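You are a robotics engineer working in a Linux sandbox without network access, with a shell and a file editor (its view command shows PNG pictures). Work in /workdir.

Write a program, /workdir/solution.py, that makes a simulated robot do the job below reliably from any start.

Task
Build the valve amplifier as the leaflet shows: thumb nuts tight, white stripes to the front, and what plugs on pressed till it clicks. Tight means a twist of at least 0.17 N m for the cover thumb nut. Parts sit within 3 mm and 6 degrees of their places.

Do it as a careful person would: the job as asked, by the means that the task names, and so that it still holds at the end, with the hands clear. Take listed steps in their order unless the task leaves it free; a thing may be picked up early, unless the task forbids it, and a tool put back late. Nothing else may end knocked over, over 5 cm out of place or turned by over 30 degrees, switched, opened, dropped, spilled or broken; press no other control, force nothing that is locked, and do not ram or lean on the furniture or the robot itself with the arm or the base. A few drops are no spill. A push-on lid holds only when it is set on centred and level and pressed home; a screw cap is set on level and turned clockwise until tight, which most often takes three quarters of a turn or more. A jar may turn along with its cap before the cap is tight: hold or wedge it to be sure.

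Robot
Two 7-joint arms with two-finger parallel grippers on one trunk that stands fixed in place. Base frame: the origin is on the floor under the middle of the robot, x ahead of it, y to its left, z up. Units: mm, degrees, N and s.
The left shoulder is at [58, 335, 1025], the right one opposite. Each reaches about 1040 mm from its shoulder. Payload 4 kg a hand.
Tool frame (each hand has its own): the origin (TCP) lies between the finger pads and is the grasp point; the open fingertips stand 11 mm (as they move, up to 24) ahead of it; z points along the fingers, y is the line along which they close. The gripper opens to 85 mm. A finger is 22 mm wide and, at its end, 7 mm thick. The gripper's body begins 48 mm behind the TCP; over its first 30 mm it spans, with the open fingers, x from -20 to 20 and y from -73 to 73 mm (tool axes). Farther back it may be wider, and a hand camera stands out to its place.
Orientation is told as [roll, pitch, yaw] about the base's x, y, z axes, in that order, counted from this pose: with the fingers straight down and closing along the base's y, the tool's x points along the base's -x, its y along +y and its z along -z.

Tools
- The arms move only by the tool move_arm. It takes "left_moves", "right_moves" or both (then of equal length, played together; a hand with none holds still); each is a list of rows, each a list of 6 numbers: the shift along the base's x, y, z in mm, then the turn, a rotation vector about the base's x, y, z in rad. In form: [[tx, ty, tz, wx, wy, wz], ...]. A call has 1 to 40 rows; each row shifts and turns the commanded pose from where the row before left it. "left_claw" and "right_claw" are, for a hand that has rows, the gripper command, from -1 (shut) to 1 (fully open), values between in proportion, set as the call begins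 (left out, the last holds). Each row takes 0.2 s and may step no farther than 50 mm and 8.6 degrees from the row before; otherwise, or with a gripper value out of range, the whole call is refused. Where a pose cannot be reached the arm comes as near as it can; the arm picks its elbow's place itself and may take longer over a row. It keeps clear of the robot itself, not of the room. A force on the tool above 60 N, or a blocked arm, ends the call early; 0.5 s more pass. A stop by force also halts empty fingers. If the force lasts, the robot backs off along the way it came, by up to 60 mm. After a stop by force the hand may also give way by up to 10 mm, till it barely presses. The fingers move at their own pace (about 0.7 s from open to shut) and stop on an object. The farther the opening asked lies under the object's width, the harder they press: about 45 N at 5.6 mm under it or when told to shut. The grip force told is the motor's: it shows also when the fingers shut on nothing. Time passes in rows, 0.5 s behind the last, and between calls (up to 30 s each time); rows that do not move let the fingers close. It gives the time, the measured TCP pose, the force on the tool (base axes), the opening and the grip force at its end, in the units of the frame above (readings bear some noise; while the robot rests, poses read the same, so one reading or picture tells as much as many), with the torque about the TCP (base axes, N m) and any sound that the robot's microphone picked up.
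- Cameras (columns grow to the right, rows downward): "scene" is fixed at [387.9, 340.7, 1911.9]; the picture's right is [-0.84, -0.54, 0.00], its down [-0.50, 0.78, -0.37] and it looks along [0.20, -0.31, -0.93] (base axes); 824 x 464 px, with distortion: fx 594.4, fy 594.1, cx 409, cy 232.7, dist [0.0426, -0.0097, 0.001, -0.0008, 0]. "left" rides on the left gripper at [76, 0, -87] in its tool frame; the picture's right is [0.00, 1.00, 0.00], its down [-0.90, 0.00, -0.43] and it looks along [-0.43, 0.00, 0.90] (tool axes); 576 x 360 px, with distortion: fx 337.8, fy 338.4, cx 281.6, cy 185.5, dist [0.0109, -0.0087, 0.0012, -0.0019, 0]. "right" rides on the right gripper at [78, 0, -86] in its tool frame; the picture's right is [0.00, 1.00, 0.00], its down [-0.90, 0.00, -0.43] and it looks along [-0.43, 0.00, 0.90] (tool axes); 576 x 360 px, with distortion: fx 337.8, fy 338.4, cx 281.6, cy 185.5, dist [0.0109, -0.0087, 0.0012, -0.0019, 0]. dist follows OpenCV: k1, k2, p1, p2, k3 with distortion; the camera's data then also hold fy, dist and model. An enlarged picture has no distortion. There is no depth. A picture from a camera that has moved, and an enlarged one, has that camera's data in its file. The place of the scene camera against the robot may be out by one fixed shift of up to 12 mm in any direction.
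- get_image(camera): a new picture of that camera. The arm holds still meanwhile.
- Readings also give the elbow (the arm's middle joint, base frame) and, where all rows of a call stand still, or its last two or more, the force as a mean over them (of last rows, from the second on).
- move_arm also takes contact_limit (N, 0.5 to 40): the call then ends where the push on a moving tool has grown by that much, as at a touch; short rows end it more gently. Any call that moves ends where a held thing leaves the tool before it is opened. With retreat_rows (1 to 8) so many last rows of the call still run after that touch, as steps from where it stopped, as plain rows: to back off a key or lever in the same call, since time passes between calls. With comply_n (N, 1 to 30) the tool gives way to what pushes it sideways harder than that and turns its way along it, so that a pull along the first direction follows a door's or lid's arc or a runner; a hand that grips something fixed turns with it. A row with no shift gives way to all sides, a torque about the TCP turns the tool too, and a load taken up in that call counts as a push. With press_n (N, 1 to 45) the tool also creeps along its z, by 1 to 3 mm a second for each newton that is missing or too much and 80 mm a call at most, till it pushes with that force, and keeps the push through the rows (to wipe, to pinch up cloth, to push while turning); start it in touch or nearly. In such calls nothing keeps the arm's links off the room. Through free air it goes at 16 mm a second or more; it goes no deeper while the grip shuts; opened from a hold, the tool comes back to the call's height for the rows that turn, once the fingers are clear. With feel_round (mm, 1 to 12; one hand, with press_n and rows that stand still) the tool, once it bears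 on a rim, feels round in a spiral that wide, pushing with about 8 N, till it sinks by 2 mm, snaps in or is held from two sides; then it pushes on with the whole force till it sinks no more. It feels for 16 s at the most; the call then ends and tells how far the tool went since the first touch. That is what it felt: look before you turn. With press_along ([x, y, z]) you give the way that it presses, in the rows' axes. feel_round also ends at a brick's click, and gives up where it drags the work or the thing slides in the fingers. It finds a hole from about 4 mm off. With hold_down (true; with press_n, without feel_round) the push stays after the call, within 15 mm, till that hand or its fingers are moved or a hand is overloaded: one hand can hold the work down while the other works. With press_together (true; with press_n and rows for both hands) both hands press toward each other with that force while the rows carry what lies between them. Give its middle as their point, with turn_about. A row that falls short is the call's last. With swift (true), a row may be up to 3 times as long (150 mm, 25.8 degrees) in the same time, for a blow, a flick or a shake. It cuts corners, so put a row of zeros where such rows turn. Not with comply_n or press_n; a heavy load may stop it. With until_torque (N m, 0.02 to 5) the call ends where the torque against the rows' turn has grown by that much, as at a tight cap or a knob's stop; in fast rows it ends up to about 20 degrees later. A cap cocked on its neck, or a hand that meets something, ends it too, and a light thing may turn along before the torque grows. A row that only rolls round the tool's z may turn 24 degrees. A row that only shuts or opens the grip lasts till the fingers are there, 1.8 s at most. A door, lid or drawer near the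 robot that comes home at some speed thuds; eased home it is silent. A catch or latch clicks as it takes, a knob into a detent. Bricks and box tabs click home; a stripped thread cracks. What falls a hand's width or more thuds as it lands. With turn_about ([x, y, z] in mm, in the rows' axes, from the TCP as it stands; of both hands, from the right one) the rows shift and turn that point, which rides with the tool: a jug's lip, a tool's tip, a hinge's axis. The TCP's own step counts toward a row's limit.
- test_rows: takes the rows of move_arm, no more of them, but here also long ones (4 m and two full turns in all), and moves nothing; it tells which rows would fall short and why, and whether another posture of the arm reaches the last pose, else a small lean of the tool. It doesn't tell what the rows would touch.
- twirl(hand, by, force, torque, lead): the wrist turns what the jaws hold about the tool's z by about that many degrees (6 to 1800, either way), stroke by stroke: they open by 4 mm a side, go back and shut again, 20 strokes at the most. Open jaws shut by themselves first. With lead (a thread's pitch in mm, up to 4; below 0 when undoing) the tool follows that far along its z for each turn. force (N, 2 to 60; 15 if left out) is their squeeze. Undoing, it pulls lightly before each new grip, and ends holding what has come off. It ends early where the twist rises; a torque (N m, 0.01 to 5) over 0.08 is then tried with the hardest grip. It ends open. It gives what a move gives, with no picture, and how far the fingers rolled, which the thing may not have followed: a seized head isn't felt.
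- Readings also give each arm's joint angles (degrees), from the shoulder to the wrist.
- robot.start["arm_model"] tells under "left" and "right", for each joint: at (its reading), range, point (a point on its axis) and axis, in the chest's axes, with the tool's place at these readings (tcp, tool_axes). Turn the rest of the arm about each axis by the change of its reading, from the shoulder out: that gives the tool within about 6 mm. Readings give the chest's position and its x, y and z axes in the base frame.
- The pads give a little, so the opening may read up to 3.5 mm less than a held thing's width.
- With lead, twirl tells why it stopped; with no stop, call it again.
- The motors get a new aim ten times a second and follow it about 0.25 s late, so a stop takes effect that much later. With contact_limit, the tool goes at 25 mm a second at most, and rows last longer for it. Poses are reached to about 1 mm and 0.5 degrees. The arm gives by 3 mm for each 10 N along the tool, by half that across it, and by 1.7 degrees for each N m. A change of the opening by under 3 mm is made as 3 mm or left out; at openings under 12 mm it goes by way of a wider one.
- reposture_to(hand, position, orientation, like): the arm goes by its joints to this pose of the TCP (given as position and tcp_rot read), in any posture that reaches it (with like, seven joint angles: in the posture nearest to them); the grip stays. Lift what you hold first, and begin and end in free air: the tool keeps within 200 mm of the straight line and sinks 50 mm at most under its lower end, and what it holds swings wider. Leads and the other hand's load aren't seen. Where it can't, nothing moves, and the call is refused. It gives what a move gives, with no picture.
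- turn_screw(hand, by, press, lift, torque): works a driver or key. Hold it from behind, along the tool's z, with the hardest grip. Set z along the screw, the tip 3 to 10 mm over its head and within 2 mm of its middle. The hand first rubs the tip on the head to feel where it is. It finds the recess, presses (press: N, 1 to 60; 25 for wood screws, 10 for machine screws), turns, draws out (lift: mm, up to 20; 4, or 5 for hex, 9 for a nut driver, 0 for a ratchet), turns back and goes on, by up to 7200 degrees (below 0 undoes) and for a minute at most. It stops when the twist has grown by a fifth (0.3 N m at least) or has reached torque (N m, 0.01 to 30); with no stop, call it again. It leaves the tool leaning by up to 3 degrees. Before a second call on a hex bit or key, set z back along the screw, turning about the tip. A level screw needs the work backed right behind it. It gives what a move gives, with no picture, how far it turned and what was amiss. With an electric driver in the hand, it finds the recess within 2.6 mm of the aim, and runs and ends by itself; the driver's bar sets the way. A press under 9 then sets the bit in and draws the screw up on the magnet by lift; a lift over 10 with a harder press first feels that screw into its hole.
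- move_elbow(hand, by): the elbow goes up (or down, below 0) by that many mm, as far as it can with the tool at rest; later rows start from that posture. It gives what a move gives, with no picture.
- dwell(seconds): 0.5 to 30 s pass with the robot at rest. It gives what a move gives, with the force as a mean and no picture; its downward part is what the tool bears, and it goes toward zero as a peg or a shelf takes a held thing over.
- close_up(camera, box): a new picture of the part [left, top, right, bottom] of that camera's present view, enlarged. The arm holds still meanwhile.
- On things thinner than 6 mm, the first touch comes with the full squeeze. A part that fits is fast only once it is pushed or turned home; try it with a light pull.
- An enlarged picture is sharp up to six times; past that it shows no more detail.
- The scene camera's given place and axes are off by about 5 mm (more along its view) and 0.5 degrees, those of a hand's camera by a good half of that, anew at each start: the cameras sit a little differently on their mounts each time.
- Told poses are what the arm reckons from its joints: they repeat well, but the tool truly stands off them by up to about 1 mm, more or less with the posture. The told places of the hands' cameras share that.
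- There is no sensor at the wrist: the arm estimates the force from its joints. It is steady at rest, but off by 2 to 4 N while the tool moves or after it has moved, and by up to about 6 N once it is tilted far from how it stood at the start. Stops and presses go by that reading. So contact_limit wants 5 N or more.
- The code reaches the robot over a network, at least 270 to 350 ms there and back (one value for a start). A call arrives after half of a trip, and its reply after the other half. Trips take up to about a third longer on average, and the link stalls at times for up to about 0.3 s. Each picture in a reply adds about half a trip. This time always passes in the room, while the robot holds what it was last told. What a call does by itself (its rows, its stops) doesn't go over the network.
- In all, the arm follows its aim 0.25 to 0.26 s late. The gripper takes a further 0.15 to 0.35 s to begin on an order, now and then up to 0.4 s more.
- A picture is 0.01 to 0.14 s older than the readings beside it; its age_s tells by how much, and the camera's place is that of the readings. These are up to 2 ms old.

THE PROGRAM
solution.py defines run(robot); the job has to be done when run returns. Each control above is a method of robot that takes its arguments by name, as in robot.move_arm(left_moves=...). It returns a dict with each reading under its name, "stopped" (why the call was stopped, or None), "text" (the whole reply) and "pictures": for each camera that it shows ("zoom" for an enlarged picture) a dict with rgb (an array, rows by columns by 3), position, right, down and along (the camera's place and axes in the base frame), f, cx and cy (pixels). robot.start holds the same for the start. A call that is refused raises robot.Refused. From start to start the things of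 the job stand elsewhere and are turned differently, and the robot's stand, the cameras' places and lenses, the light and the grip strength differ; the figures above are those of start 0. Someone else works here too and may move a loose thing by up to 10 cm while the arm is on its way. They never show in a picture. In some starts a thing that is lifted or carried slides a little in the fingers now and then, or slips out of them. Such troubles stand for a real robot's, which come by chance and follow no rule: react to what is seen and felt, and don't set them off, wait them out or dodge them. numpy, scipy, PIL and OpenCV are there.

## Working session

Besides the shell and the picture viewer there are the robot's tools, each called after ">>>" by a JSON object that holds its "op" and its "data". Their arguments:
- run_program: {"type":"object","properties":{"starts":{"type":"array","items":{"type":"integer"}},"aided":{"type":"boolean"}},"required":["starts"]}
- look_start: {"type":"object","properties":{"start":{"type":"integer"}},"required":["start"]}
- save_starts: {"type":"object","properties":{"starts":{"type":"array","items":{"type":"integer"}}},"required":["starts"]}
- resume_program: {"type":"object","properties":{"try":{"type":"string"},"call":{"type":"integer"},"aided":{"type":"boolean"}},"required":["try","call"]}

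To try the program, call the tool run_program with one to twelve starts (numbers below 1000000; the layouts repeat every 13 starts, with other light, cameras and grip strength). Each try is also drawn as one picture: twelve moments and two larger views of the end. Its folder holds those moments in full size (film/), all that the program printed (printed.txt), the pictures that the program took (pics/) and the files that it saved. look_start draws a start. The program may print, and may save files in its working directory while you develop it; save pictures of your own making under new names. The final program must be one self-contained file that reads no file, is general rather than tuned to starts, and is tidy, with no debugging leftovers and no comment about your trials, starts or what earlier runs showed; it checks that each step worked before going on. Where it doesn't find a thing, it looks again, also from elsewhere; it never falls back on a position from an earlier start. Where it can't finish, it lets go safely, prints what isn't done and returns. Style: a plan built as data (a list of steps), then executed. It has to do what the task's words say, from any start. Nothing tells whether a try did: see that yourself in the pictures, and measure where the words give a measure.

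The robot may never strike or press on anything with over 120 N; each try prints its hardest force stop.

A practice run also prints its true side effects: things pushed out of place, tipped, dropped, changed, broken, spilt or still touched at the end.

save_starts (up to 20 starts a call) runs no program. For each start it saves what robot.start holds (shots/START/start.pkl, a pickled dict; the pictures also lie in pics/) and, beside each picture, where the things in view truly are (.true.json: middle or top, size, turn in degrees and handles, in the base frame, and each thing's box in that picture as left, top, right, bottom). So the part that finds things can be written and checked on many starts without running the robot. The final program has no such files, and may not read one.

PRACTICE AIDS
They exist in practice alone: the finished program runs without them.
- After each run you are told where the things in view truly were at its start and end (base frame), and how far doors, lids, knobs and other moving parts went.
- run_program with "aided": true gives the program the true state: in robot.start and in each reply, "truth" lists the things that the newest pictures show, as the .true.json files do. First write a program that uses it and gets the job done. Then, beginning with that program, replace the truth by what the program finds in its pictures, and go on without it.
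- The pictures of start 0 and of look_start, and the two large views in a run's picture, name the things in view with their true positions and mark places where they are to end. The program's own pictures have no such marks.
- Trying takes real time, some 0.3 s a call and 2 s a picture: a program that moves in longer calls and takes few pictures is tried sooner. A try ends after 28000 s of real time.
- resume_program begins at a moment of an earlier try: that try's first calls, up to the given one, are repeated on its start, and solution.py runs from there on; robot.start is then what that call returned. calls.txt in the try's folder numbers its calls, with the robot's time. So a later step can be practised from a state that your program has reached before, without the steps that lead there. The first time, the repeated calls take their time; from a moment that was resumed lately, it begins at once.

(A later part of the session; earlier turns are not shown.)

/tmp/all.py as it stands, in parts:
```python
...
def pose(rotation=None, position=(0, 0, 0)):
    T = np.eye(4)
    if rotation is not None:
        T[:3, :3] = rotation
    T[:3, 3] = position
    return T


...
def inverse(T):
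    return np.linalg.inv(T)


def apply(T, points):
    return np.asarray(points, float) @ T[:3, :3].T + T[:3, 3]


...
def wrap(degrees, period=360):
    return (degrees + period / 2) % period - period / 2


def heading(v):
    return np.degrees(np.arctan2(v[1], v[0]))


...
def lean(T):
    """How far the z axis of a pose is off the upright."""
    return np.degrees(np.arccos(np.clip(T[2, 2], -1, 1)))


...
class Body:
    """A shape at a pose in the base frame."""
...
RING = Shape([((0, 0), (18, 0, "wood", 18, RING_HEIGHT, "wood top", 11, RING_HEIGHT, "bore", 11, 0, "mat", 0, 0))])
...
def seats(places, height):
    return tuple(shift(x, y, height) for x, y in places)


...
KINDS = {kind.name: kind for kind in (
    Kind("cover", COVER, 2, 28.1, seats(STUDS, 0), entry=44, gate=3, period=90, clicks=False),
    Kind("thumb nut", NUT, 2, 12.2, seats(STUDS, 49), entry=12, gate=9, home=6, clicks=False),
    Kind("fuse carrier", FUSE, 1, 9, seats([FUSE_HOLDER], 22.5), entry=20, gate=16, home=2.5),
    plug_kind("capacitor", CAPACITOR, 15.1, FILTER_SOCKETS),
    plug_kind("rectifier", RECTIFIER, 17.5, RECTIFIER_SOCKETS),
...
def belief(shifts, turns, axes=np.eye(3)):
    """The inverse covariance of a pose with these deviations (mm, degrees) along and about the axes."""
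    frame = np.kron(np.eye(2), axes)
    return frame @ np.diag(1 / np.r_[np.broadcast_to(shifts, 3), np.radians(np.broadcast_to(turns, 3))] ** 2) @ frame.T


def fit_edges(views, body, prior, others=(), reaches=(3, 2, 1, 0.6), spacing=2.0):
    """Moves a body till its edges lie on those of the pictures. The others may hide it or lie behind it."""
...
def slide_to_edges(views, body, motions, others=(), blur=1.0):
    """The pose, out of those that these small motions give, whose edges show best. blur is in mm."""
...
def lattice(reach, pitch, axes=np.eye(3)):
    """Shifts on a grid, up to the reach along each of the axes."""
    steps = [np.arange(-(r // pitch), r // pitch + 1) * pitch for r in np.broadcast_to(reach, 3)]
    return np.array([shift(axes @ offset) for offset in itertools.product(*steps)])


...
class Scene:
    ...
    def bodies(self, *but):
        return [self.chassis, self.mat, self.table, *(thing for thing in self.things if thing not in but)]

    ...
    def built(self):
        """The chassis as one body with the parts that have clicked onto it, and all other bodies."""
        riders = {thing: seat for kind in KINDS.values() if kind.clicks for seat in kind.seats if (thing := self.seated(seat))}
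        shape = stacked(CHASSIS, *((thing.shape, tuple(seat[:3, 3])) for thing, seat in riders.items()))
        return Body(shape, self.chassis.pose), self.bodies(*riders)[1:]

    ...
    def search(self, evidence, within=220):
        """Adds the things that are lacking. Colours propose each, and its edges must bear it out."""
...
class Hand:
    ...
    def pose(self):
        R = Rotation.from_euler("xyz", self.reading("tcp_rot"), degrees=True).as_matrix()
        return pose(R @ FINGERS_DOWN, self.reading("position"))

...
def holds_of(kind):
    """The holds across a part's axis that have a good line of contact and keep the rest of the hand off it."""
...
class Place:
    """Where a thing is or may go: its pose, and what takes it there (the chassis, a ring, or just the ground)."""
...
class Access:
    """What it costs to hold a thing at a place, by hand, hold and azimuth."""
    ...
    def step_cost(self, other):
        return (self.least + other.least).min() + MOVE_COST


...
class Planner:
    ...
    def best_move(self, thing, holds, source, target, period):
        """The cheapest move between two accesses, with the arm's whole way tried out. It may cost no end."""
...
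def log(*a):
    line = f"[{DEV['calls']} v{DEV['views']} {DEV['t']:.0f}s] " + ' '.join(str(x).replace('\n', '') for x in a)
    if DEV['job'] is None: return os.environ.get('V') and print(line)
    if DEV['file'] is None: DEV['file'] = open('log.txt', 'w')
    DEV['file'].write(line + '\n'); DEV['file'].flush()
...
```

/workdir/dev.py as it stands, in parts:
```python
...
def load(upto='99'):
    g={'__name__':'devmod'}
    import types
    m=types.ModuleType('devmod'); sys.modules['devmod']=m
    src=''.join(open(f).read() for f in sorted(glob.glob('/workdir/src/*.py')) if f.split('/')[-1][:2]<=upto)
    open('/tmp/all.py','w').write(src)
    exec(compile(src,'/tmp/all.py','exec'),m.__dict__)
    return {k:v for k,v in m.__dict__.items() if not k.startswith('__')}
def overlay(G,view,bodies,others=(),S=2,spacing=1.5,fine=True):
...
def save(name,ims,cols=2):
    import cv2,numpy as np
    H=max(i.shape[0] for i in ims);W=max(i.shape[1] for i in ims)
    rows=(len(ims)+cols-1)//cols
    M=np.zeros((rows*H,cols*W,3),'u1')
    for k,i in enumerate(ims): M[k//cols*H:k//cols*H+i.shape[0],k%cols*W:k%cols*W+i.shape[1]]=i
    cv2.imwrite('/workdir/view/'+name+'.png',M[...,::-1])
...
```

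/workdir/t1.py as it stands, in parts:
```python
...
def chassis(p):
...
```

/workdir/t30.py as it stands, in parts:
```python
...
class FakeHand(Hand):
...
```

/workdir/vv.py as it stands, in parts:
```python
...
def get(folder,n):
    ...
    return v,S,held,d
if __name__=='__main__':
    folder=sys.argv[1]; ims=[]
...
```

>>> {"op": "run_program", "data": {"starts": [144,151,153,152], "aided": true}}

```text
start 144: the program ran to its end; ended at 595 s after 319 calls; force stops 0; side effects: none; picture: runs/022_start144/film.png
truly, at the start (base frame, mm): amplifier chassis middle [700.0, -20.0, 816.0], turned -90.0 degrees; transformer cover middle [745.0, -277.0, 785.0], turned -58.0 degrees; transformer cover middle [784.0, -387.0, 785.0], turned -73.0 degrees; rectifier valve middle [735.0, 335.0, 815.0], turned -65.0 degrees; power valve middle [575.0, 265.0, 808.0], turned -120.0 degrees; power valve middle [655.0, 335.0, 808.0], turned -80.0 degrees; power valve middle [655.0, 195.0, 808.0], turned -50.0 degrees; power valve middle [735.0, 265.0, 808.0], turned -105.0 degrees; driver valve middle [575.0, 195.0, 798.0], turned -125.0 degrees; driver valve middle [655.0, 265.0, 798.0], turned -70.0 degrees; filter capacitor middle [735.0, 195.0, 799.0], turned -60.0 degrees; filter capacitor middle [575.0, 335.0, 799.0], turned -115.0 degrees; cover thumb nut middle [690.0, -235.0, 768.0], turned -90.0 degrees; cover thumb nut middle [690.0, -303.0, 768.0], turned -90.0 degrees; fuse carrier middle [813.0, -491.0, 759.0], turned 154.0 degrees; pointer knob middle [539.0, -320.0, 770.0], turned -92.0 degrees
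truly, at the end (base frame, mm): amplifier chassis middle [699.0, -20.0, 816.0], turned -90.0 degrees; transformer cover middle [761.0, 99.0, 835.0], turned -90.0 degrees; transformer cover middle [784.0, -387.0, 785.0], turned -73.0 degrees; rectifier valve middle [687.0, -20.0, 863.0], turned -89.0 degrees; power valve middle [575.0, 265.0, 808.0], turned -120.0 degrees; power valve middle [655.0, 335.0, 808.0], turned -80.0 degrees; power valve middle [686.0, 102.0, 856.0], turned -89.0 degrees; power valve middle [688.0, -142.0, 856.0], turned -89.0 degrees; driver valve middle [575.0, 195.0, 798.0], turned -125.0 degrees; driver valve middle [624.0, 102.0, 846.0], turned -89.0 degrees; filter capacitor middle [760.0, 33.0, 847.0], turned -87.0 degrees; filter capacitor middle [761.0, -71.0, 847.0], turned -92.0 degrees; cover thumb nut middle [690.0, -235.0, 768.0], turned -90.0 degrees; cover thumb nut middle [690.0, -303.0, 768.0], turned -90.0 degrees; fuse carrier middle [813.0, -491.0, 759.0], turned 154.0 degrees; pointer knob middle [539.0, -320.0, 770.0], turned -92.0 degrees
  the capacitor did not come up
FAILED put on knob 1

start 151: the program ran to its end; ended at 479 s after 242 calls; force stops 0; side effects: none; picture: runs/022_start151/film.png
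truly, at the start (base frame, mm): amplifier chassis middle [629.0, 27.0, 816.0], turned 84.0 degrees; transformer cover middle [738.0, -207.0, 785.0], turned -129.0 degrees; transformer cover middle [825.0, -306.0, 785.0], turned 146.0 degrees; rectifier valve middle [735.0, 385.0, 815.0], turned -65.0 degrees; power valve middle [575.0, 315.0, 808.0], turned -120.0 degrees; power valve middle [655.0, 385.0, 808.0], turned -80.0 degrees; power valve middle [655.0, 245.0, 808.0], turned -50.0 degrees; power valve middle [735.0, 315.0, 808.0], turned -105.0 degrees; driver valve middle [575.0, 245.0, 798.0], turned -125.0 degrees; driver valve middle [655.0, 315.0, 798.0], turned -70.0 degrees; filter capacitor middle [735.0, 245.0, 799.0], turned -60.0 degrees; filter capacitor middle [545.0, 411.0, 776.0], turned 110.0 degrees; cover thumb nut middle [690.0, -185.0, 768.0], turned -90.0 degrees; cover thumb nut middle [690.0, -253.0, 768.0], turned -90.0 degrees; fuse carrier middle [626.0, -258.0, 770.0], turned 137.0 degrees; pointer knob middle [545.0, -226.0, 770.0], turned 73.0 degrees
truly, at the end (base frame, mm): amplifier chassis middle [629.0, 27.0, 816.0], turned 84.0 degrees; transformer cover middle [556.0, -84.0, 835.0], turned -96.0 degrees; transformer cover middle [825.0, -306.0, 785.0], turned 146.0 degrees; rectifier valve middle [641.0, 25.0, 863.0], turned 83.0 degrees; power valve middle [575.0, 315.0, 808.0], turned -120.0 degrees; power valve middle [655.0, 385.0, 808.0], turned -80.0 degrees; power valve middle [628.0, -96.0, 856.0], turned 83.0 degrees; power valve middle [654.0, 147.0, 856.0], turned 84.0 degrees; driver valve middle [575.0, 245.0, 798.0], turned -125.0 degrees; driver valve middle [690.0, -103.0, 846.0], turned 87.0 degrees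; filter capacitor middle [562.0, -18.0, 847.0], turned 84.0 degrees; filter capacitor middle [573.0, 85.0, 847.0], turned 85.0 degrees; cover thumb nut middle [690.0, -185.0, 768.0], turned -90.0 degrees; cover thumb nut middle [690.0, -253.0, 768.0], turned -90.0 degrees; fuse carrier middle [626.0, -258.0, 770.0], turned 137.0 degrees; pointer knob middle [695.0, -39.0, 824.0], turned 85.0 degrees

start 153: the program ran to its end; ended at 636 s after 306 calls; force stops 0; side effects: none; picture: runs/022_start153/film.png
truly, at the start (base frame, mm): amplifier chassis middle [675.0, -48.0, 816.0], turned -178.0 degrees; transformer cover middle [821.0, -284.0, 785.0], turned -116.0 degrees; transformer cover middle [765.0, -393.0, 785.0], turned -105.0 degrees; rectifier valve middle [735.0, 335.0, 815.0], turned -65.0 degrees; power valve middle [575.0, 265.0, 808.0], turned -120.0 degrees; power valve middle [655.0, 335.0, 808.0], turned -80.0 degrees; power valve middle [655.0, 195.0, 808.0], turned -50.0 degrees; power valve middle [735.0, 265.0, 808.0], turned -105.0 degrees; driver valve middle [575.0, 195.0, 798.0], turned -125.0 degrees; driver valve middle [655.0, 265.0, 798.0], turned -70.0 degrees; filter capacitor middle [722.0, 108.0, 776.0], turned 79.0 degrees; filter capacitor middle [669.0, 136.0, 776.0], turned -58.0 degrees; cover thumb nut middle [690.0, -235.0, 768.0], turned -90.0 degrees; cover thumb nut middle [690.0, -303.0, 768.0], turned -90.0 degrees; fuse carrier middle [654.0, -378.0, 770.0], turned -130.0 degrees; pointer knob middle [551.0, -232.0, 770.0], turned -150.0 degrees
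truly, at the end (base frame, mm): amplifier chassis middle [675.0, -48.0, 816.0], turned -178.0 degrees; transformer cover middle [796.0, -106.0, 835.0], turned -88.0 degrees; transformer cover middle [765.0, -393.0, 785.0], turned -105.0 degrees; rectifier valve middle [675.0, -36.0, 863.0], turned -178.0 degrees; power valve middle [797.0, -33.0, 856.0], turned -178.0 degrees; power valve middle [553.0, -40.0, 856.0], turned -179.0 degrees; power valve middle [655.0, 195.0, 808.0], turned -50.0 degrees; power valve middle [735.0, 265.0, 808.0], turned -105.0 degrees; driver valve middle [575.0, 195.0, 798.0], turned -125.0 degrees; driver valve middle [795.0, 29.0, 846.0], turned -179.0 degrees; filter capacitor middle [625.0, -112.0, 847.0], turned -180.0 degrees; filter capacitor middle [729.0, -109.0, 847.0], turned -178.0 degrees; cover thumb nut middle [690.0, -235.0, 768.0], turned -90.0 degrees; cover thumb nut middle [690.0, -303.0, 768.0], turned -90.0 degrees; fuse carrier middle [655.0, -378.0, 770.0], turned -130.0 degrees; pointer knob middle [731.0, 25.0, 824.0], turned -178.0 degrees
  reposture_to was refused: it found no way there; nothing moved

start 152: the program ran to its end; ended at 655 s after 368 calls; force stops 0; side effects: none; picture: runs/022_start152/film.png
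truly, at the start (base frame, mm): amplifier chassis middle [700.0, -20.0, 816.0], turned -90.0 degrees; transformer cover middle [737.0, -248.0, 785.0], turned -125.0 degrees; transformer cover middle [745.0, -438.0, 781.0], turned 73.0 degrees; rectifier valve middle [735.0, 335.0, 815.0], turned -65.0 degrees; power valve middle [575.0, 265.0, 808.0], turned -120.0 degrees; power valve middle [655.0, 335.0, 808.0], turned -80.0 degrees; power valve middle [655.0, 195.0, 808.0], turned -50.0 degrees; power valve middle [735.0, 265.0, 808.0], turned -105.0 degrees; driver valve middle [575.0, 195.0, 798.0], turned -125.0 degrees; driver valve middle [655.0, 265.0, 798.0], turned -70.0 degrees; filter capacitor middle [692.0, 180.0, 776.0], turned 140.0 degrees; filter capacitor middle [539.0, 525.0, 765.0], turned -76.0 degrees; cover thumb nut middle [690.0, -235.0, 768.0], turned -90.0 degrees; cover thumb nut middle [690.0, -303.0, 768.0], turned -90.0 degrees; fuse carrier middle [616.0, -429.0, 759.0], turned -168.0 degrees; pointer knob middle [545.0, -33.0, 770.0], turned -148.0 degrees
truly, at the end (base frame, mm): amplifier chassis middle [700.0, -20.0, 816.0], turned -90.0 degrees; transformer cover middle [762.0, 99.0, 835.0], turned -179.0 degrees; transformer cover middle [745.0, -439.0, 781.0], turned 74.0 degrees; rectifier valve middle [688.0, -20.0, 863.0], turned -89.0 degrees; power valve middle [575.0, 265.0, 808.0], turned -120.0 degrees; power valve middle [688.0, -142.0, 856.0], turned -89.0 degrees; power valve middle [575.0, 334.0, 808.0], turned -49.0 degrees; power valve middle [687.0, 102.0, 856.0], turned -88.0 degrees; driver valve middle [575.0, 195.0, 798.0], turned -125.0 degrees; driver valve middle [625.0, 102.0, 846.0], turned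 -88.0 degrees; filter capacitor middle [719.0, 96.0, 826.0], turned -179.0 degrees; filter capacitor middle [761.0, 32.0, 847.0], turned -93.0 degrees; cover thumb nut middle [690.0, -235.0, 768.0], turned -90.0 degrees; cover thumb nut middle [690.0, -303.0, 768.0], turned -90.0 degrees; fuse carrier middle [616.0, -429.0, 759.0], turned -168.0 degrees; pointer knob middle [627.0, 38.0, 824.0], turned -90.0 degrees
  the left hand did not get through: stopped in row 6 (left hand): the held thing left the tool; the commanded pose is now the measured one
  no capacitor can be gripped
  no capacitor can be gripped
  no capacitor can be gripped
FAILED put on capacitor 2
```

```bash
cd /workdir; grep -n "next: put on knob 1" runs/022_start144/log.txt; awk '/next: put on knob 1/{f=1} f' runs/022_start144/log.txt | grep -vE "review False|  mv |chassis 0|call move_arm" | cut -c1-150 | head -60
```

```text
360:[224 v84 403s] == done; next: put on knob 1 cpu 109 real 733
[224 v84 403s] == done; next: put on knob 1 cpu 109 real 733
[224 v84 403s] plan knob [ 612.1 -286.6  770.9] 0 right 14.2 margin 9.0 w 26 tilts 0 0 to [ 592.  -394.   761.6] 0 False
[227 v85 421s] review True knob 0 [ 612.1 -286.6  770.9] [-0.7 -0.2  0.2] 0.9 61 3.4 3.5
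[227 v85 421s] top stripe 142
[227 v85 421s] plan knob [ 611.4 -286.8  771.2] 0 right 12.7 margin 9.0 w 26 tilts 0 0 to [ 592.  -394.   761.6] 0 False
[229 v86 428s] review True knob 0 [ 611.4 -286.8  771.2] [ 0.   0.1 -0.1] 0.89 62 3.7 3.6
[229 v86 428s] top stripe 142
[232 v87 432s] at grasp 0.84 97 3.8 [-0.2 -0.2  0.1  0.3 -0.1  0. ] hand off [ 0.2  0.1 -0.2]
[236 v88 439s] held 0.6 53 3.51 [[-0.1 -0.  -0.1] [-0.  -0.1 -0. ]] 0.6 56 3.52 [[-0.2 -0.1  0.3] [ 0.   8.4 -0. ]]
[236 v88 439s] top stripe 87
[236 v88 439s] line up [ 0.7  0.7 39.2] 0.1 0.97
[238 v88 444s] lowered 0.2
[240 v88 447s] plan knob [ 592. -394.  771.] 0 right 12.6 margin 9.0 w 26 tilts 0 0 to [ 612.  -504.   750.6] 0 False
[242 v89 454s] review True knob 0 [ 592. -394.  771.] [-0.4 -0.6  0.1] 0.93 64 3.5 3.6
[242 v89 454s] top stripe 146
[245 v90 458s] at grasp 0.85 98 3.7 [ 0.1  0.2  0.2  0.3 -0.   0. ] hand off [-0.4  0.2  0.2]
[249 v91 464s] held 0.63 57 3.48 [[-0.1 -0.  -0.2] [-0.  -0.2 -0. ]] 0.66 63 3.49 [[-0.2 -0.1  0.2] [ 0.   8.9 -0. ]]
[249 v91 464s] top stripe 86
[249 v91 464s] line up [ 0.   0.6 38.7] 0.5 0.57
[251 v91 470s] lowered 0.2
[253 v91 473s] plan knob [ 612. -504.  760.] 0 right 12.6 margin 9.0 w 26 tilts 0 0 to [ 592.  -394.   761.6] 0 False
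[255 v92 479s] review True knob 0 [ 612. -504.  760.] [ 0.5 -0.2  0.2] 0.91 63 3.6 3.7
[255 v92 479s] top stripe 145
[258 v93 483s] at grasp 0.81 94 4.4 [ 0.1 -0.   0.3  0.3 -0.3 -0. ] hand off [-0.4 -0.7  0.1]
[262 v94 488s] held 0.66 62 3.63 [[ 0.1 -0.1 -0.2] [-0.1 -0.4 -0. ]] 0.63 64 3.58 [[-0.1 -0.1  0.3] [-0.   8.7  0. ]]
[262 v94 488s] top stripe 97
[262 v94 488s] line up [-0.3  0.1 38.9] 1.2 0.36
[264 v94 493s] lowered 0.4
[266 v94 496s] plan knob [ 592. -394.  771.] 0 right 12.6 margin 9.0 w 26 tilts 0 0 to [ 612.  -504.   750.6] 0 False
[268 v95 503s] review True knob 0 [ 592. -394.  771.] [0.3 0.1 0.1] 0.94 65 3.0 3.0
[268 v95 503s] top stripe 142
[271 v96 506s] at grasp 0.83 97 3.7 [-0.  -0.3  0.1  0.3 -0.2 -0. ] hand off [ 0.2 -0.3  0.1]
[275 v97 512s] held 0.66 59 3.41 [[ 0.1 -0.1 -0.3] [-0.  -0.3 -0. ]] 0.63 59 3.44 [[-0.1 -0.1  0.3] [ 0.   8.6 -0. ]]
[275 v97 512s] top stripe 92
[275 v97 512s] line up [ 0.5  0.8 39.1] 0.2 0.91
[277 v97 517s] lowered 0.5
[279 v97 520s] plan knob [ 612. -504.  760.] 0 right 12.6 margin 9.0 w 26 tilts 0 0 to [ 592.  -394.   761.6] 0 False
[281 v98 526s] review True knob 0 [ 612. -504.  760.] [-0.  -0.2  0.1] 0.93 64 3.6 3.6
[281 v98 526s] top stripe 150
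[284 v99 530s] at grasp 0.84 98 4.2 [ 0.  -0.1  0.1  0.3 -0.3 -0. ] hand off [-0.1 -0.9  0.4]
[288 v100 536s] held 0.6 53 3.52 [[ 0.1 -0.  -0.2] [-0.1 -0.2 -0. ]] 0.56 52 3.51 [[-0.1  0.1  0.3] [ 0.   8.5 -0. ]]
[288 v100 536s] top stripe 90
[288 v100 536s] line up [-0.4  0.3 38.5] 0.7 0.54
[290 v100 541s] lowered 0.4
[292 v100 543s] plan knob [ 592. -394.  771.] 0 right 12.6 margin 9.0 w 26 tilts 0 0 to [ 612.  -504.   750.6] 0 False
[294 v101 550s] review True knob 0 [ 592. -394.  771.] [0.4 0.1 0.2] 0.92 64 3.4 3.5
[294 v101 550s] top stripe 147
[297 v102 554s] at grasp 0.85 99 3.6 [-0.1 -0.   0.2  0.3 -0.1 -0. ] hand off [-0.2  0.6  0.8]
[301 v103 560s] held 0.61 53 3.3 [[-0.1 -0.1 -0.2] [-0.  -0.2 -0. ]] 0.61 56 3.35 [[-0.2 -0.1  0.2] [ 0.   8.7 -0. ]]
[301 v103 560s] top stripe 93
[301 v103 560s] line up [ 0.6  0.7 40.4] 0.8 0.95
[303 v103 565s] lowered 0.4
[305 v103 568s] plan knob [ 612. -504.  760.] 0 right 12.6 margin 9.0 w 26 tilts 0 0 to [ 592.  -394.   761.6] 0 False
[307 v104 575s] review True knob 0 [ 612. -504.  760.] [0.4 0.2 0.1] 0.93 67 3.5 3.5
[307 v104 575s] top stripe 144
[310 v105 578s] at grasp 0.82 94 4.3 [-0.  -0.2  0.3  0.3 -0.3 -0. ] hand off [-0.3 -0.6 -0. ]
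[314 v106 584s] held 0.63 58 3.59 [[ 0.3 -0.   0.2] [-0.1 -0.1 -0. ]] 0.65 63 3.61 [[-0.  -0.1  1. ] [ 0.   8.7 -0. ]]
[314 v106 584s] top stripe 89
[314 v106 584s] line up [-0.1 -0.  38.9] 0.6 0.26
[316 v106 589s] lowered -0.1
```

```bash
cd /workdir && awk '/next: put on capacitor 1/{f=1} /next: put on rectifier/{f=0} f' runs/022_start152/log.txt | grep -E "plan|PRINT|lowered|felt|held thing|searched|thud|at grasp|check" | cut -c1-190 | head -60
```

```text
[37 v18 88s] plan capacitor [540.4 526.8 765. ] 90 left 33.6 margin 9.0 w 31 tilts 45 45 to [575.3 335.  775.4] 0 False
[43 v20 110s] at grasp 0.99 156 3.7 [-0.3 -0.1  1.   0.  -0.1  0. ] hand off [-0.4 -0.2  0.2]
[56 v26 130s] lowered 0.6
[58 v26 133s] plan capacitor [575.2 336.1 799.1] 0 left 2.1 margin 9.0 w 30 tilts 20 20 to [761.   30.8 823. ] 0 True
[71 v36 146s] plan capacitor [574.4 334.8 800.1] 1 left 2.9 margin 9.0 w 30 tilts 19 20 to [761.   30.8 823. ] 0 True
[76 v38 160s] at grasp 0.82 175 4.5 [ 0.7 -0.3  1.2 -0.8 -0.7 -0. ] hand off [-0.4 -1.   1.1]
[87 v42 178s] lowered 4.2
[93 v43 185s] check capacitor False 0.9 129 [-0.2 -0.1  2. ] 0.3 0.0
[95 v44 189s] check capacitor True 0.95 179 [ 0.1 -0.3  2.3] 0.8 6.0
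[97 v45 191s] check capacitor True 0.95 186 [ 0.2 -0.3  2.2] 0.9 6.7
[97 v45 191s] plan capacitor [761.7  31.1 846.9] 0 left 3.3 margin 9.0 w 30 tilts 30 30 to [761.7  31.1 823.4] 0 True
[99 v46 196s] plan capacitor [761.5  31.7 848.9] 1 left 3.5 margin 9.0 w 30 tilts 30 30 to [761.7  31.1 823.4] 0 True
[104 v48 204s] at grasp 1.0 125 2.3 [-0.3  0.2 -0.1  0.   0.   0. ] hand off [ 0.3 -0.8 -0.1]
[118 v54 223s] lowered 12.3
[119 v54 224s] lowered 11.2
[120 v54 242s] felt 3.2 [-1.1  3.6]
[121 v54 244s] lowered 3.1
[127 v55 251s] check capacitor False 0.29 36 [-4.   0.   0.1] 1.1 -0.0
[129 v56 254s] check capacitor True 0.96 188 [ 0.  -0.4  2.3] 1.0 -3.4
[129 v56 254s] PRINT done: put on capacitor 1
[129 v56 254s] plan power valve [655.2 193.6 808.4] 0 left 0.3 margin 9.0 w 29 tilts 0 0 to [575.2 336.  775.6] 0 False
[134 v58 267s] at grasp 0.68 111 2.9 [-0.1  0.1  0.   0.2  0.  -0. ] hand off [-0.7  0.1  0.4]
[144 v62 282s] lowered 0.4
[146 v62 285s] plan capacitor [693.  179.8 776. ] 88 left 44.5 margin 1.5 w 31 tilts 13 15 to [612.  398.5 764.8] 90 False
[148 v63 293s] plan capacitor [692.5 180.5 776.1] 88 left 44.5 margin 1.5 w 31 tilts 13 15 to [612.  398.5 764.8] 90 False
[150 v64 301s] plan capacitor [692.6 180.6 776. ] 88 left 44.6 margin 1.5 w 31 tilts 13 15 to [612.  398.5 764.8] 90 False
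[155 v66 313s] at grasp 0.66 102 4.0 [ 0.1  0.8 -0.2 -0.3  0.1  0.3] hand off [0.3 0.4 1.1]
[161 v67 324s] lowered 0.9
[163 v67 327s] plan capacitor [612.  422.  764.8] 90 left 21.8 margin 9.0 w 30 tilts 52 38 to [654.8 194.5 775.7] 0 False
[168 v69 336s] at grasp 0.76 164 4.2 [-0.2  0.9  1.7 -0.2  0.   0.1] hand off [-1.   0.1  2.2]
[182 v75 358s] lowered 1.3
[184 v75 360s] plan capacitor [654.9 193.5 799.1] 0 left 3.7 margin 9.0 w 31 tilts 30 30 to [761.1 -72.2 823.5] 0 True
[188 v78 365s] plan capacitor [655.2 195.4 800. ] 1 left 3.8 margin 9.0 w 31 tilts 30 30 to [761.1 -72.2 823.5] 0 True
[193 v80 377s] at grasp 1.0 129 4.7 [-0.1 -0.2  1.7 -0.1  0.1 -0. ] hand off [-0.6 -0.   1.6]
[197 v80 384s]   call move_arm {} stopped in row 6 (left hand): the held thing left the tool; the commanded pose is now the measured one [] [-0.5, 0.5, -0.2] 0.0 []
[197 v80 384s] PRINT   the left hand did not get through: stopped in row 6 (left hand): the held thing left the tool; the commanded pose is now the measured one
[202 v81 391s] searched [('capacitor', array([719.,  96., 832.]), 90)]
[204 v82 394s] searched [('capacitor', array([717.,  95., 830.]), 86)]
[204 v82 394s] PRINT   no capacitor can be gripped
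[207 v83 398s] searched [('capacitor', array([718.,  96., 828.]), 88)]
[207 v83 398s] PRINT   no capacitor can be gripped
[210 v84 402s] searched [('capacitor', array([718.,  96., 827.]), 88)]
[210 v84 402s] PRINT   no capacitor can be gripped
[210 v84 402s] PRINT FAILED put on capacitor 2
[211 v84 406s] plan rectifier [735.6 333.3 815.4] 0 left 1.5 margin 9.0 w 36 tilts 10 10 to [687.2 -20.  823.4] 0 True
[216 v86 418s] at grasp 0.83 112 3.4 [-0.2 -0.1  0.  -0.  -0.2  0. ] hand off [-0.   0.3 -0.3]
[229 v92 438s] lowered 1.1
[235 v93 447s] check rectifier False 0.99 86 [ 0.1 -0.   0.2] 0.5 0.0
[237 v94 450s] check rectifier True 0.81 94 [ 0.1 -0.3 -0.2] 0.8 0.5
[237 v94 450s] PRINT done: put on rectifier 1
[237 v94 450s] plan power valve [735.6 264.8 808.4] 0 left 0.8 margin 9.0 w 29 tilts 10 10 to [687.9 101.9 823.5] 0 True
[242 v96 460s] at grasp 0.83 150 3.4 [ 0.1  0.9  0.4 -2.1 -0.5 -0. ] hand off [1.7 0.7 0.8]
[253 v100 476s] lowered 1.6
[259 v101 484s] check power valve False 0.88 86 [0.1 0.3 0.8] 0.8 -0.0
[261 v102 487s] check power valve True 0.85 94 [ 0.2 -0.   0.6] 0.4 6.0
[263 v103 489s] check power valve True 0.82 91 [ 0.2 -0.2  0.2] 0.3 5.9
[263 v103 489s] plan power valve [687.9 101.3 855.7] 0 left 0.6 margin 9.0 w 29 tilts 10 10 to [687.9 101.3 823.1] 0 True
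[267 v106 494s] plan power valve [685.1 101.7 859.7] 0 left 0.6 margin 9.0 w 29 tilts 10 10 to [687.9 101.3 823.1] 0 True
[272 v108 506s] at grasp 0.77 88 3.2 [ 0.1  0.2  0.  -0.5  0.3 -0. ] hand off [ 0.2 -0.1 -1.8]
[286 v114 525s] lowered 0.4
```

```bash
cd /workdir && cat > t67.py <<'EOF'
from vv import *
import t30,time,re
st=pickle.load(open('shots/1/start.pkl','rb')); H=[t30.FakeHand(n,st) for n in ('left','right')]
v,S,held,d=get('runs/022_start144',89)
for h,x in zip(H,d['hands']): h.mount=x[1]; h.aim=x[3]; h.parked=x[4]
L=[l for l in open('runs/022_start144/log.txt') if l.startswith('[241 ') and ' mv r' in l]; print(L[0][:200]); H[1].q=np.array(re.search(r' q \[(.*?)\]',L[0])[1].split(),float)
P=Planner(S,H); thing=min([t for t in S.things if t.kind.name=='knob'],key=lambda t:np.linalg.norm(t.middle-[592,-394,771])); kind=thing.kind
terrain=S.terrain(thing); holds=holds_of(kind); acc=lambda p,s=61:Access(H,kind,holds,p,terrain,s)
seat=Place(S.chassis.pose@kind.seats[0],S.chassis,kind.entry,kind.gate,kind.home); end=acc(seat,41); src=acc(Place(thing.pose))
print(heading(thing.pose[:3,0]),heading(seat.pose[:3,0]),end.least.min(1),src.least.min(1),src.step_cost(end))
print(end.costs[1].min(0).round(0)); print(src.costs[1].min(0).round(0))
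old=Hand.strain
def strain(s,*g):
    c=old(s,*g); print('strain',s.name,round(c,1),[round(180-lean(T)) for T in g],[round(heading(T[:3,0])) for T in g]); return c
Hand.strain=strain
m=P.best_move(thing,holds,src,end,360); print(m.cost)
EOF
OMP_NUM_THREADS=1 python3 t67.py 2>&1 | cut -c1-220
cat > t68.py <<'EOF'
import sys,glob,pickle,numpy as np
import dev; globals().update(dev.load())
NAMES={'transformer cover':'cover','rectifier valve':'rectifier','filter capacitor':'capacitor','cover thumb nut':'thumb nut','pointer knob':'knob'}
for folder in sys.argv[1:]:
    fs=sorted(glob.glob(folder+'/v/*.pkl'),key=lambda f:int(f.split('/')[-1][:-4])); out=[]; prev=None
    for f in fs:
        d=pickle.load(open(f,'rb'))
        if d['load'] and d['truth'] and KINDS[d['load'][0][0]].plug and d['load'][0][3]:
            (n,T,m,r),g,w=d['load']; side=0 if d['hand']=='left' else 1
            Tb=d['tool']@inverse(g)
            c=[t for t in d['truth'] if NAMES.get(t['name'],t['name'])==n and np.linalg.norm(apply(Tb,KINDS[n].shape.middle)-t['centre'])<12]
            if c: out.append(f"{f.split('/')[-1][:-4]}{n[0]}:{wrap(heading(Tb[:3,0])-c[0]['yaw']):.0f}")
    print(folder[-3:],*out)
EOF
OMP_NUM_THREADS=1 python3 t68.py runs/022_* | cut -c1-500;  grep -B14 "did not come up" runs/022_start144/log.txt | grep -v "review False" | cut -c1-200
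```

```text
[241 v88 454s]     mv r 1 {'_claw': -0.01} at [ 592.3 -394.7  818.1] err [ 0.3 -0.7 -0.1] 0.3 F [ 0.5  1.9 -1.5] Mz -0.15 w 42.4 q [145 -53 132  86  44  60 -99] 

90.00000000000001 -89.41542983406727 [0.7  0.86] [4.28 0.44] 11.72965585613596
[1. 1. 3. 2. 3. 8. 5. 3. 2. 3. 4. 2. 1. 1. 3. 2. 3. 8. 4. 3. 2. 3. 4. 2.]
[0. 0. 0. 0. 0. 0. 0. 0. 0. 0. 0. 0. 0. 0. 0. 0. 0. 0. 0. 0. 0. 0. 0. 0.]
28.38261730864973
144 26c:-4 28c:-4 38c:-2 40c:-2 48c:2 50c:2 56r:-0 58r:-0 64p:-0 66p:0 71p:-1 73p:-1 79d:-1 81d:-0
151 26c:0 28c:0 48c:-1 50c:-1 56r:1 58r:1 64p:1 66p:1 72p:-1 74p:-0 79d:-2 81d:-3
152 39c:-7 41c:-6 49c:0 51c:0 53c:-0 59p:1 61p:1 87r:-1 89r:-1 91r:-1 97p:-7 99p:-7 109p:-2 111p:-2 113p:-2 118p:-1 120p:-1 126d:-2 128d:-2 130d:-1
153 35c:-0 37c:-0 57c:1 59c:1 66r:0 68r:0 77p:-1 79p:-0 85p:-0 87p:0 93d:1 95d:1
[70 v32 150s]     mv l 3 {'_claw': 0.41} at [606.8   3.  986.3] err [-0.7 -1.1 -0.8] 0.1 F [1.4 0.9 0. ] Mz 0.23 w 60.5 q [  72   36   36   94   37   31 -107] 
[71 v33 150s] review True capacitor 1 [761.3  31.8 846.7] [-0.1  0.2  1.5] 0.95 156 4.2 4.2
[71 v33 150s] stripe 164 0.52 -0.06 -0.0
[71 v33 150s] plan capacitor [761.3  32.  848.2] 1 left 3.3 margin 9.0 w 30 tilts 29 30 to [761.3  31.8 823.2] 0 True
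[72 v33 155s]     mv l 4 {'_claw': 0.08} at [753.5  28.7 923.1] err [-0.6 -0.6  1.1] 0.3 F [ 0.9 -0.4 -0.7] Mz 0.05 w 46.4 q [ 31  56  -4  46  30  62 -63] 
[73 v34 155s] review True capacitor 1 [761.3  32.  848.2] [ 0.7 -0.1  0.5] 0.97 89 2.5 2.5
[74 v34 157s]     mv l 1 {} at [754.   28.  922.6] err [-0.2 -1.   0.4] 0.4 F [ 1.  -1.  -1.3] Mz 0.42 w 46.4 q [ 32  55  -3  48  30  60 -64] 
[75 v34 160s]     mv l 4 {'limit': 9} at [754.3  28.3 884.2] err [ 0.1 -0.7 -0. ] 0.3 F [ 0.6  0.3 -0.3] Mz 0.38 w 46.4 q [ 32  57  -2  51  31  56 -67] 
[76 v35 160s] at grasp 0.98 124 2.8 [-0.2 -0.2 -0.  -0.1  0.1 -0. ] hand off [ 0.2  0.1 -0.1]
[77 v35 162s]     mv l 1 {'_claw': -1.0} at [754.   28.4 884.6] err [-0.2 -0.5  0.1] 0.1 F [-0.2  0.6 -0.2] Mz 0.37 w 29.6 q [ 32  57  -2  52  31  56 -67] 
[78 v35 163s]     mv l 2 {} at [754.1  28.6 885.1] err [ -0.1  -0.3 -21.4] 0.6 F [  7.7  -3.3 -13.6] Mz 0.39 w 29.6 q [ 32  57  -2  51  30  56 -66] 
[79 v35 165s]   call move_arm {} stopped in row 2 (left hand): the arm was blocked; the commanded pose is now the measured one [] [0.8, -0.8, -0.7] 29.6 []
[79 v35 165s]     mv l 2 {} at [753.3  29.4 885.1] err [ -0.9   0.5 -43.4] 1.7 F [ 0.8 -0.8 -0.7] Mz 0.42 w 29.6 q [ 32  58  -2  49  29  58 -65] 
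[79 v35 165s] 
[79 v35 165s] PRINT   the capacitor did not come up
```

```bash
cd /workdir && cat > t69.py <<'EOF'
import sys,glob,pickle,numpy as np
import dev; globals().update(dev.load())
NAMES={'transformer cover':'cover','rectifier valve':'rectifier','filter capacitor':'capacitor','cover thumb nut':'thumb nut','pointer knob':'knob'}
for folder in sys.argv[1:]:
    fs=sorted(glob.glob(folder+'/v/*.pkl'),key=lambda f:int(f.split('/')[-1][:-4])); last={}; out=[]
    for f in fs:
        d=pickle.load(open(f,'rb'))
        for n,T,m,r in d['things'] or []:
            if KINDS[n].plug and r and not m and lean(T)<20:
                c=[t for t in d['truth'] if NAMES.get(t['name'],t['name'])==n and np.linalg.norm(apply(T,KINDS[n].shape.middle)-t['centre'])<12]
                if c:
                    e=wrap(heading(T[:3,0])-c[0]['yaw']); k=(n,round(T[0,3]/40),round(T[1,3]/35))
                    if k not in last or abs(last[k]-e)>1.2: out.append(f"{int(f.split('/')[-1][:-4])-1}{n[0]}{T[0,3]:.0f},{T[1,3]:.0f}{'' if k not in last else '*'}:{e:.0f}"); last[k]=e
    print(folder[-3:],*out)
EOF
OMP_NUM_THREADS=1 python3 t69.py runs/022_* | cut -c1-700; grep -E " v(2[7-9]|3[0-8]) " runs/022_start152/log.txt | grep -vE "review False|  mv |chassis 0" | cut -c1-130 | head -40
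```

```text
144 18c735,195:-0 19r735,335:-0 20p655,195:0 21p735,265:-1 22d655,265:-0 23p655,335:-1 24c735,195*:-2 33c761,32:-0 36c761,33*:-1 44c575,336:0 44p655,336*:0 45p575,266:-0
151 18c734,245:-0 19d654,315:-0 20p734,315:-0 21r734,385:-0 22p655,245:1 23p654,385:-1 40p654,384*:-3 43c575,383:-1 54d655,313*:-2
152 29c574,335:0 30p655,194:0 31r736,333:-1 32p735,263:-1 34p656,334:-1 35d655,264:-1 37c574,335*:-1 46c761,32:0 76c655,195:0 78p575,336:-2 104p685,102:-1
153 30c577,333:0 49d574,194:-0 51d654,264:0 52p654,334:0 53p734,264:-0 54p574,264:-0 62r735,334:0 74d656,265*:2
[60 v27 138s] review True capacitor 0 [575.2 336.1 799.1] [-0.5 -0.6  0.6] 0.74 177 4.8 4.7
[60 v27 138s] stripe 0 0.08 -0.54 -0.0
[62 v28 142s] review True capacitor 0 [574.7 335.5 799.6] [-0.2 -0.4 -0.1] 0.74 173 4.7 4.6
[62 v28 142s] stripe 0 -0.28 -0.49 -0.0
[64 v29 146s] review True capacitor 1 [574.5 335.1 799.5] [-0.1 -0.1  0.4] 0.77 169 4.5 4.4
[64 v29 146s] stripe 114 0.51 -0.1 -0.0
[65 v30 146s] other power valve [654.8 194.5 808. ] [ 0.3 -0.9  0.4] 0.72 106
[65 v30 146s] stripe 132 0.31 -0.17 -0.0
[66 v31 146s] other rectifier [735.7 334.2 815.5] [ 0.  -1.  -0.1] 0.72 102
[66 v31 146s] stripe 170 0.64 0.19 0.0
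[67 v32 146s] other power valve [735.2 264.2 808.2] [ 0.2 -0.8  0.2] 0.8 143
[67 v32 146s] stripe 187 0.43 0.42 -0.0
[68 v33 146s] other driver valve [574.5 194.7 797.9] [ 0.5 -0.7  0.4] 0.65 53
[68 v33 146s] stripe 0 0.06 -0.1 -0.0
[69 v34 146s] other power valve [655.2 334.5 808.3] [ 0.3 -0.8  0. ] 0.69 108
[69 v34 146s] stripe 138 0.37 0.45 0.0
[70 v35 146s] other driver valve [655.2 264.6 798.1] [ 0.2 -1.   0.2] 0.69 103
[70 v35 146s] stripe 172 0.4 0.2 -0.0
[71 v36 146s] other power valve [574.8 265.  808.1] [ 0.6 -0.9  0.2] 0.7 101
[71 v36 146s] stripe 0 0.08 -0.34 -0.0
[71 v36 146s] plan capacitor [574.4 334.8 800.1] 1 left 2.9 margin 9.0 w 30 tilts 19 20 to [761.   30.8 823. ] 0 True
[73 v37 155s] review True capacitor 0 [574.4 334.8 800.1] [-0.1  0.6 -0.6] 0.65 104 4.6 4.6
[76 v38 160s] at grasp 0.82 175 4.5 [ 0.7 -0.3  1.2 -0.8 -0.7 -0. ] hand off [-0.4 -1.   1.1]
```

```bash
cd /workdir && cat > wt.py <<'EOF'
from vv import *
import glob
NAMES={'transformer cover':'cover','rectifier valve':'rectifier','filter capacitor':'capacitor','cover thumb nut':'thumb nut','pointer knob':'knob'}
def pairs(folder):
    n=len(glob.glob(folder+'/v/*.pkl')); D={i:pickle.load(open(f'{folder}/v/{i}.pkl','rb')) for i in range(1,n+1)}
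    return [i for i in range(1,n) if D[i]['load'] and D[i+1]['load'] and D[i]['hand']!=D[i+1]['hand'] and D[i+1]['call']==D[i]['call']+1]
def load_pair(folder,i):
    v,_,held,d=get(folder,i); w,S,_,e=get(folder,i+1)
    w.hands.append(v.hands[0])
    near=min([t for t in S.things if t.shape is RING],key=lambda t:np.linalg.norm(t.pose[:2,3]-held.pose[:2,3]))
    holder,others=(near,S.bodies(near)) if np.linalg.norm(near.pose[:2,3]-held.pose[:2,3])<12 else S.built()
    T=slide_to_edges([w],holder,lattice((6,6,0),1.5,w.pose[:3,:3]),[*others,held])
    fit=fit_edges([w],Body(holder.shape,T),belief((3,3,0.1),0.01,w.pose[:3,:3]),[*others,held],(2,1,0.7))
    w.pose=holder.pose@inverse(fit.pose)@w.pose
    c=[t for t in d['truth'] if NAMES.get(t['name'],t['name'])==held.kind.name and np.linalg.norm(held.middle-t['centre'])<40]
    return v,w,S,held,fit,(min(c,key=lambda t:np.linalg.norm(held.middle-t['centre'])) if c else None)
if __name__=='__main__':
    ims=[]
    for a in sys.argv[1:]:
        f,i=a.split(':'); v,w,S,held,fit,tr=load_pair('runs/'+f,int(i))
        im=dev.overlay(G,w,[held],S.bodies()+[held],S=1,spacing=2); cv2.putText(im,a[-7:],(5,20),0,0.6,(255,255,0),2); ims.append(im)
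    dev.save('vv',ims,3)
EOF
grep -h witness runs/022_*/log.txt | awk '{printf "%s/%s/%s,%s,%s ",$5,$6,$7,$8,$9$10}' | cut -c1-2500; echo; OMP_NUM_THREADS=1 python3 -c "
from wt import *
for s in (144,151,152,153): print(s,pairs(f'runs/022_start{s}'))"
OMP_NUM_THREADS=1 python3 wt.py 022_start144:26 022_start144:56 022_start144:71 022_start144:81 022_start151:56 022_start151:79 022_start153:77 022_start153:93 022_start152:59
```

```text
0.83/1104/[,0.1,0.4-0.5] 0.81/718/[,0.4,0.7-0.7] 0.83/601/[,1.5,-0.51.7] 0.79/575/[,1.5,-0.61.3] 0.83/598/[,1.4,-0.71.1] 0.81/588/[,1.4,-0.61.3] 0.78/782/[,1.9,-1.11.1] 0.74/541/[,1.7,-0.91. 0.78/1232/[,1.6,-0.61.7] 0.73/965/[,1.6,-0.61.7] 0.78/688/[,1.4,-0.51.5] 0.71/495/[,1.2,-0.21.6] 0.77/1160/[,2.2,-1.41.1] 0.75/752/[,2.1,-1.21.4] 0.75/544/[,1.8,-0.81.5] 0.75/427/[,1.5,-0.51.6] 0.8/890/[-1.6,-1.8,1.] 0.72/560/[-1.6,-1.7,0.8] 0.81/962/[-0.,-0.3,-0.8] 0.72/315/[-0.1,-0.2,-0.7] 0.87/55/[-0.1,-0.4,-1.] 0.64/32/[-0.5,-0.1,-1.3] 0.59/31/[-1.,0.3,-1.2] 0.78/921/[-0.2,0.,-0.3] 0.7/640/[-0.3,0.1,-0.3] 0.8/1157/[,0.1,-0.1-0.1] 0.74/864/[-0.,-0.1,-0.4] 0.79/1188/[0.2,0.,0.4] 0.76/684/[0.,0.,0.1] 0.72/558/[-0.9,0.3,-0.9] 0.66/459/[-0.8,0.3,-0.8] 0.81/642/[,0.1,-0.1-0. 0.78/437/[-0.2,0.2,-0.] 0.64/473/[-1.6,-1.4,0.1] 0.58/498/[-1.4,-1.2,-0.] 0.61/518/[-1.5,-1.3,0.2] 0.81/1089/[1.1,0.4,1.1] 0.78/675/[1.2,0.5,1.1] 0.83/65/[,1.7,-0.32.4] 0.72/46/[,1.7,-0.52.1] 0.68/42/[,1.4,-0.22.2] 0.73/549/[,0.6,-0.1. 0.71/520/[0.3,0.4,1.5] 0.75/542/[0.1,0.5,1.1] 0.75/553/[,0.7,-0.11.1] 0.74/546/[0.3,0.1,0.8] 0.84/70/[1.2,0.1,2.5] 0.8/52/[0.9,0.3,2.3] 0.48/12/[0.8,0.4,2.4] 0.0/0/[,2.1,-4.4-5.7] 0.0/0/[,2.1,-4.4-5.7] 0.76/1063/[0.1,0.1,0.4] 0.73/840/[-0.,0.2,0.4] 0.72/836/[0.1,0.2,0.5] 0.81/716/[0.6,0.1,1.3] 0.68/468/[0.5,0.,0.9] 0.8/734/[0.8,0.1,1.5] 0.7/476/[,0.7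,-0.1.3] 0.7/485/[,0.8,-0.1.5] 0.75/1094/[,0.5,-0.30.3] 0.7/691/[,0.6,-0.40.2] 0.74/520/[0.7,0.2,1.7] 0.73/422/[0.5,0.3,1.4] 0.73/404/[0.2,0.5,1.4] 0.74/518/[0.1,0.3,0.8] 0.68/384/[0.,0.4,0.8] 0.7/399/[0.1,0.4,0.9] 0.84/705/[1.4,0.5,1.4] 0.8/570/[1.,0.1,1.7] 0.87/65/[-0.8,0.4,-0.6] 0.83/48/[-1.4,0.8,-0.9] 0.82/47/[-1.3,0.7,-0.8] 0.78/728/[,0.,-0.1-0.2] 0.74/512/[-0.1,-0.1,-0.4] 0.77/1120/[-0.3,0.1,-0.2] 0.71/561/[-0.7,0.5,-0.3] 0.77/1026/[-0.3,0.3,0.1] 0.7/800/[-0.5,0.3,-0.2] 0.73/489/[0.1,0.1,0.3] 0.58/345/[-0.,0.2,0.4] 0.76/929/[-0.6,0.5,0.1] 0.74/597/[-0.9,0.7,-0.2] 0.73/367/[,0.,-0.-0.] 0.68/407/[-0.,0.,0.] 0.66/567/[,0.2,-0.10.2] 0.65/638/[0.,0.,0.1] 

144 [13, 15, 26, 28, 38, 40, 48, 50, 56, 58, 64, 66, 71, 73, 79, 81]
151 [13, 15, 26, 28, 34, 36, 38, 48, 50, 56, 58, 64, 66, 72, 74, 79, 81, 88, 90, 92]
152 [14, 16, 21, 23, 25, 39, 41, 49, 51, 53, 59, 61, 70, 72, 74, 87, 89, 91, 97, 99, 109, 111, 113, 118, 120, 126, 128, 130, 137, 139, 141]
153 [13, 15, 21, 23, 25, 35, 37, 57, 59, 66, 68, 77, 79, 85, 87, 93, 95, 106, 108]
```

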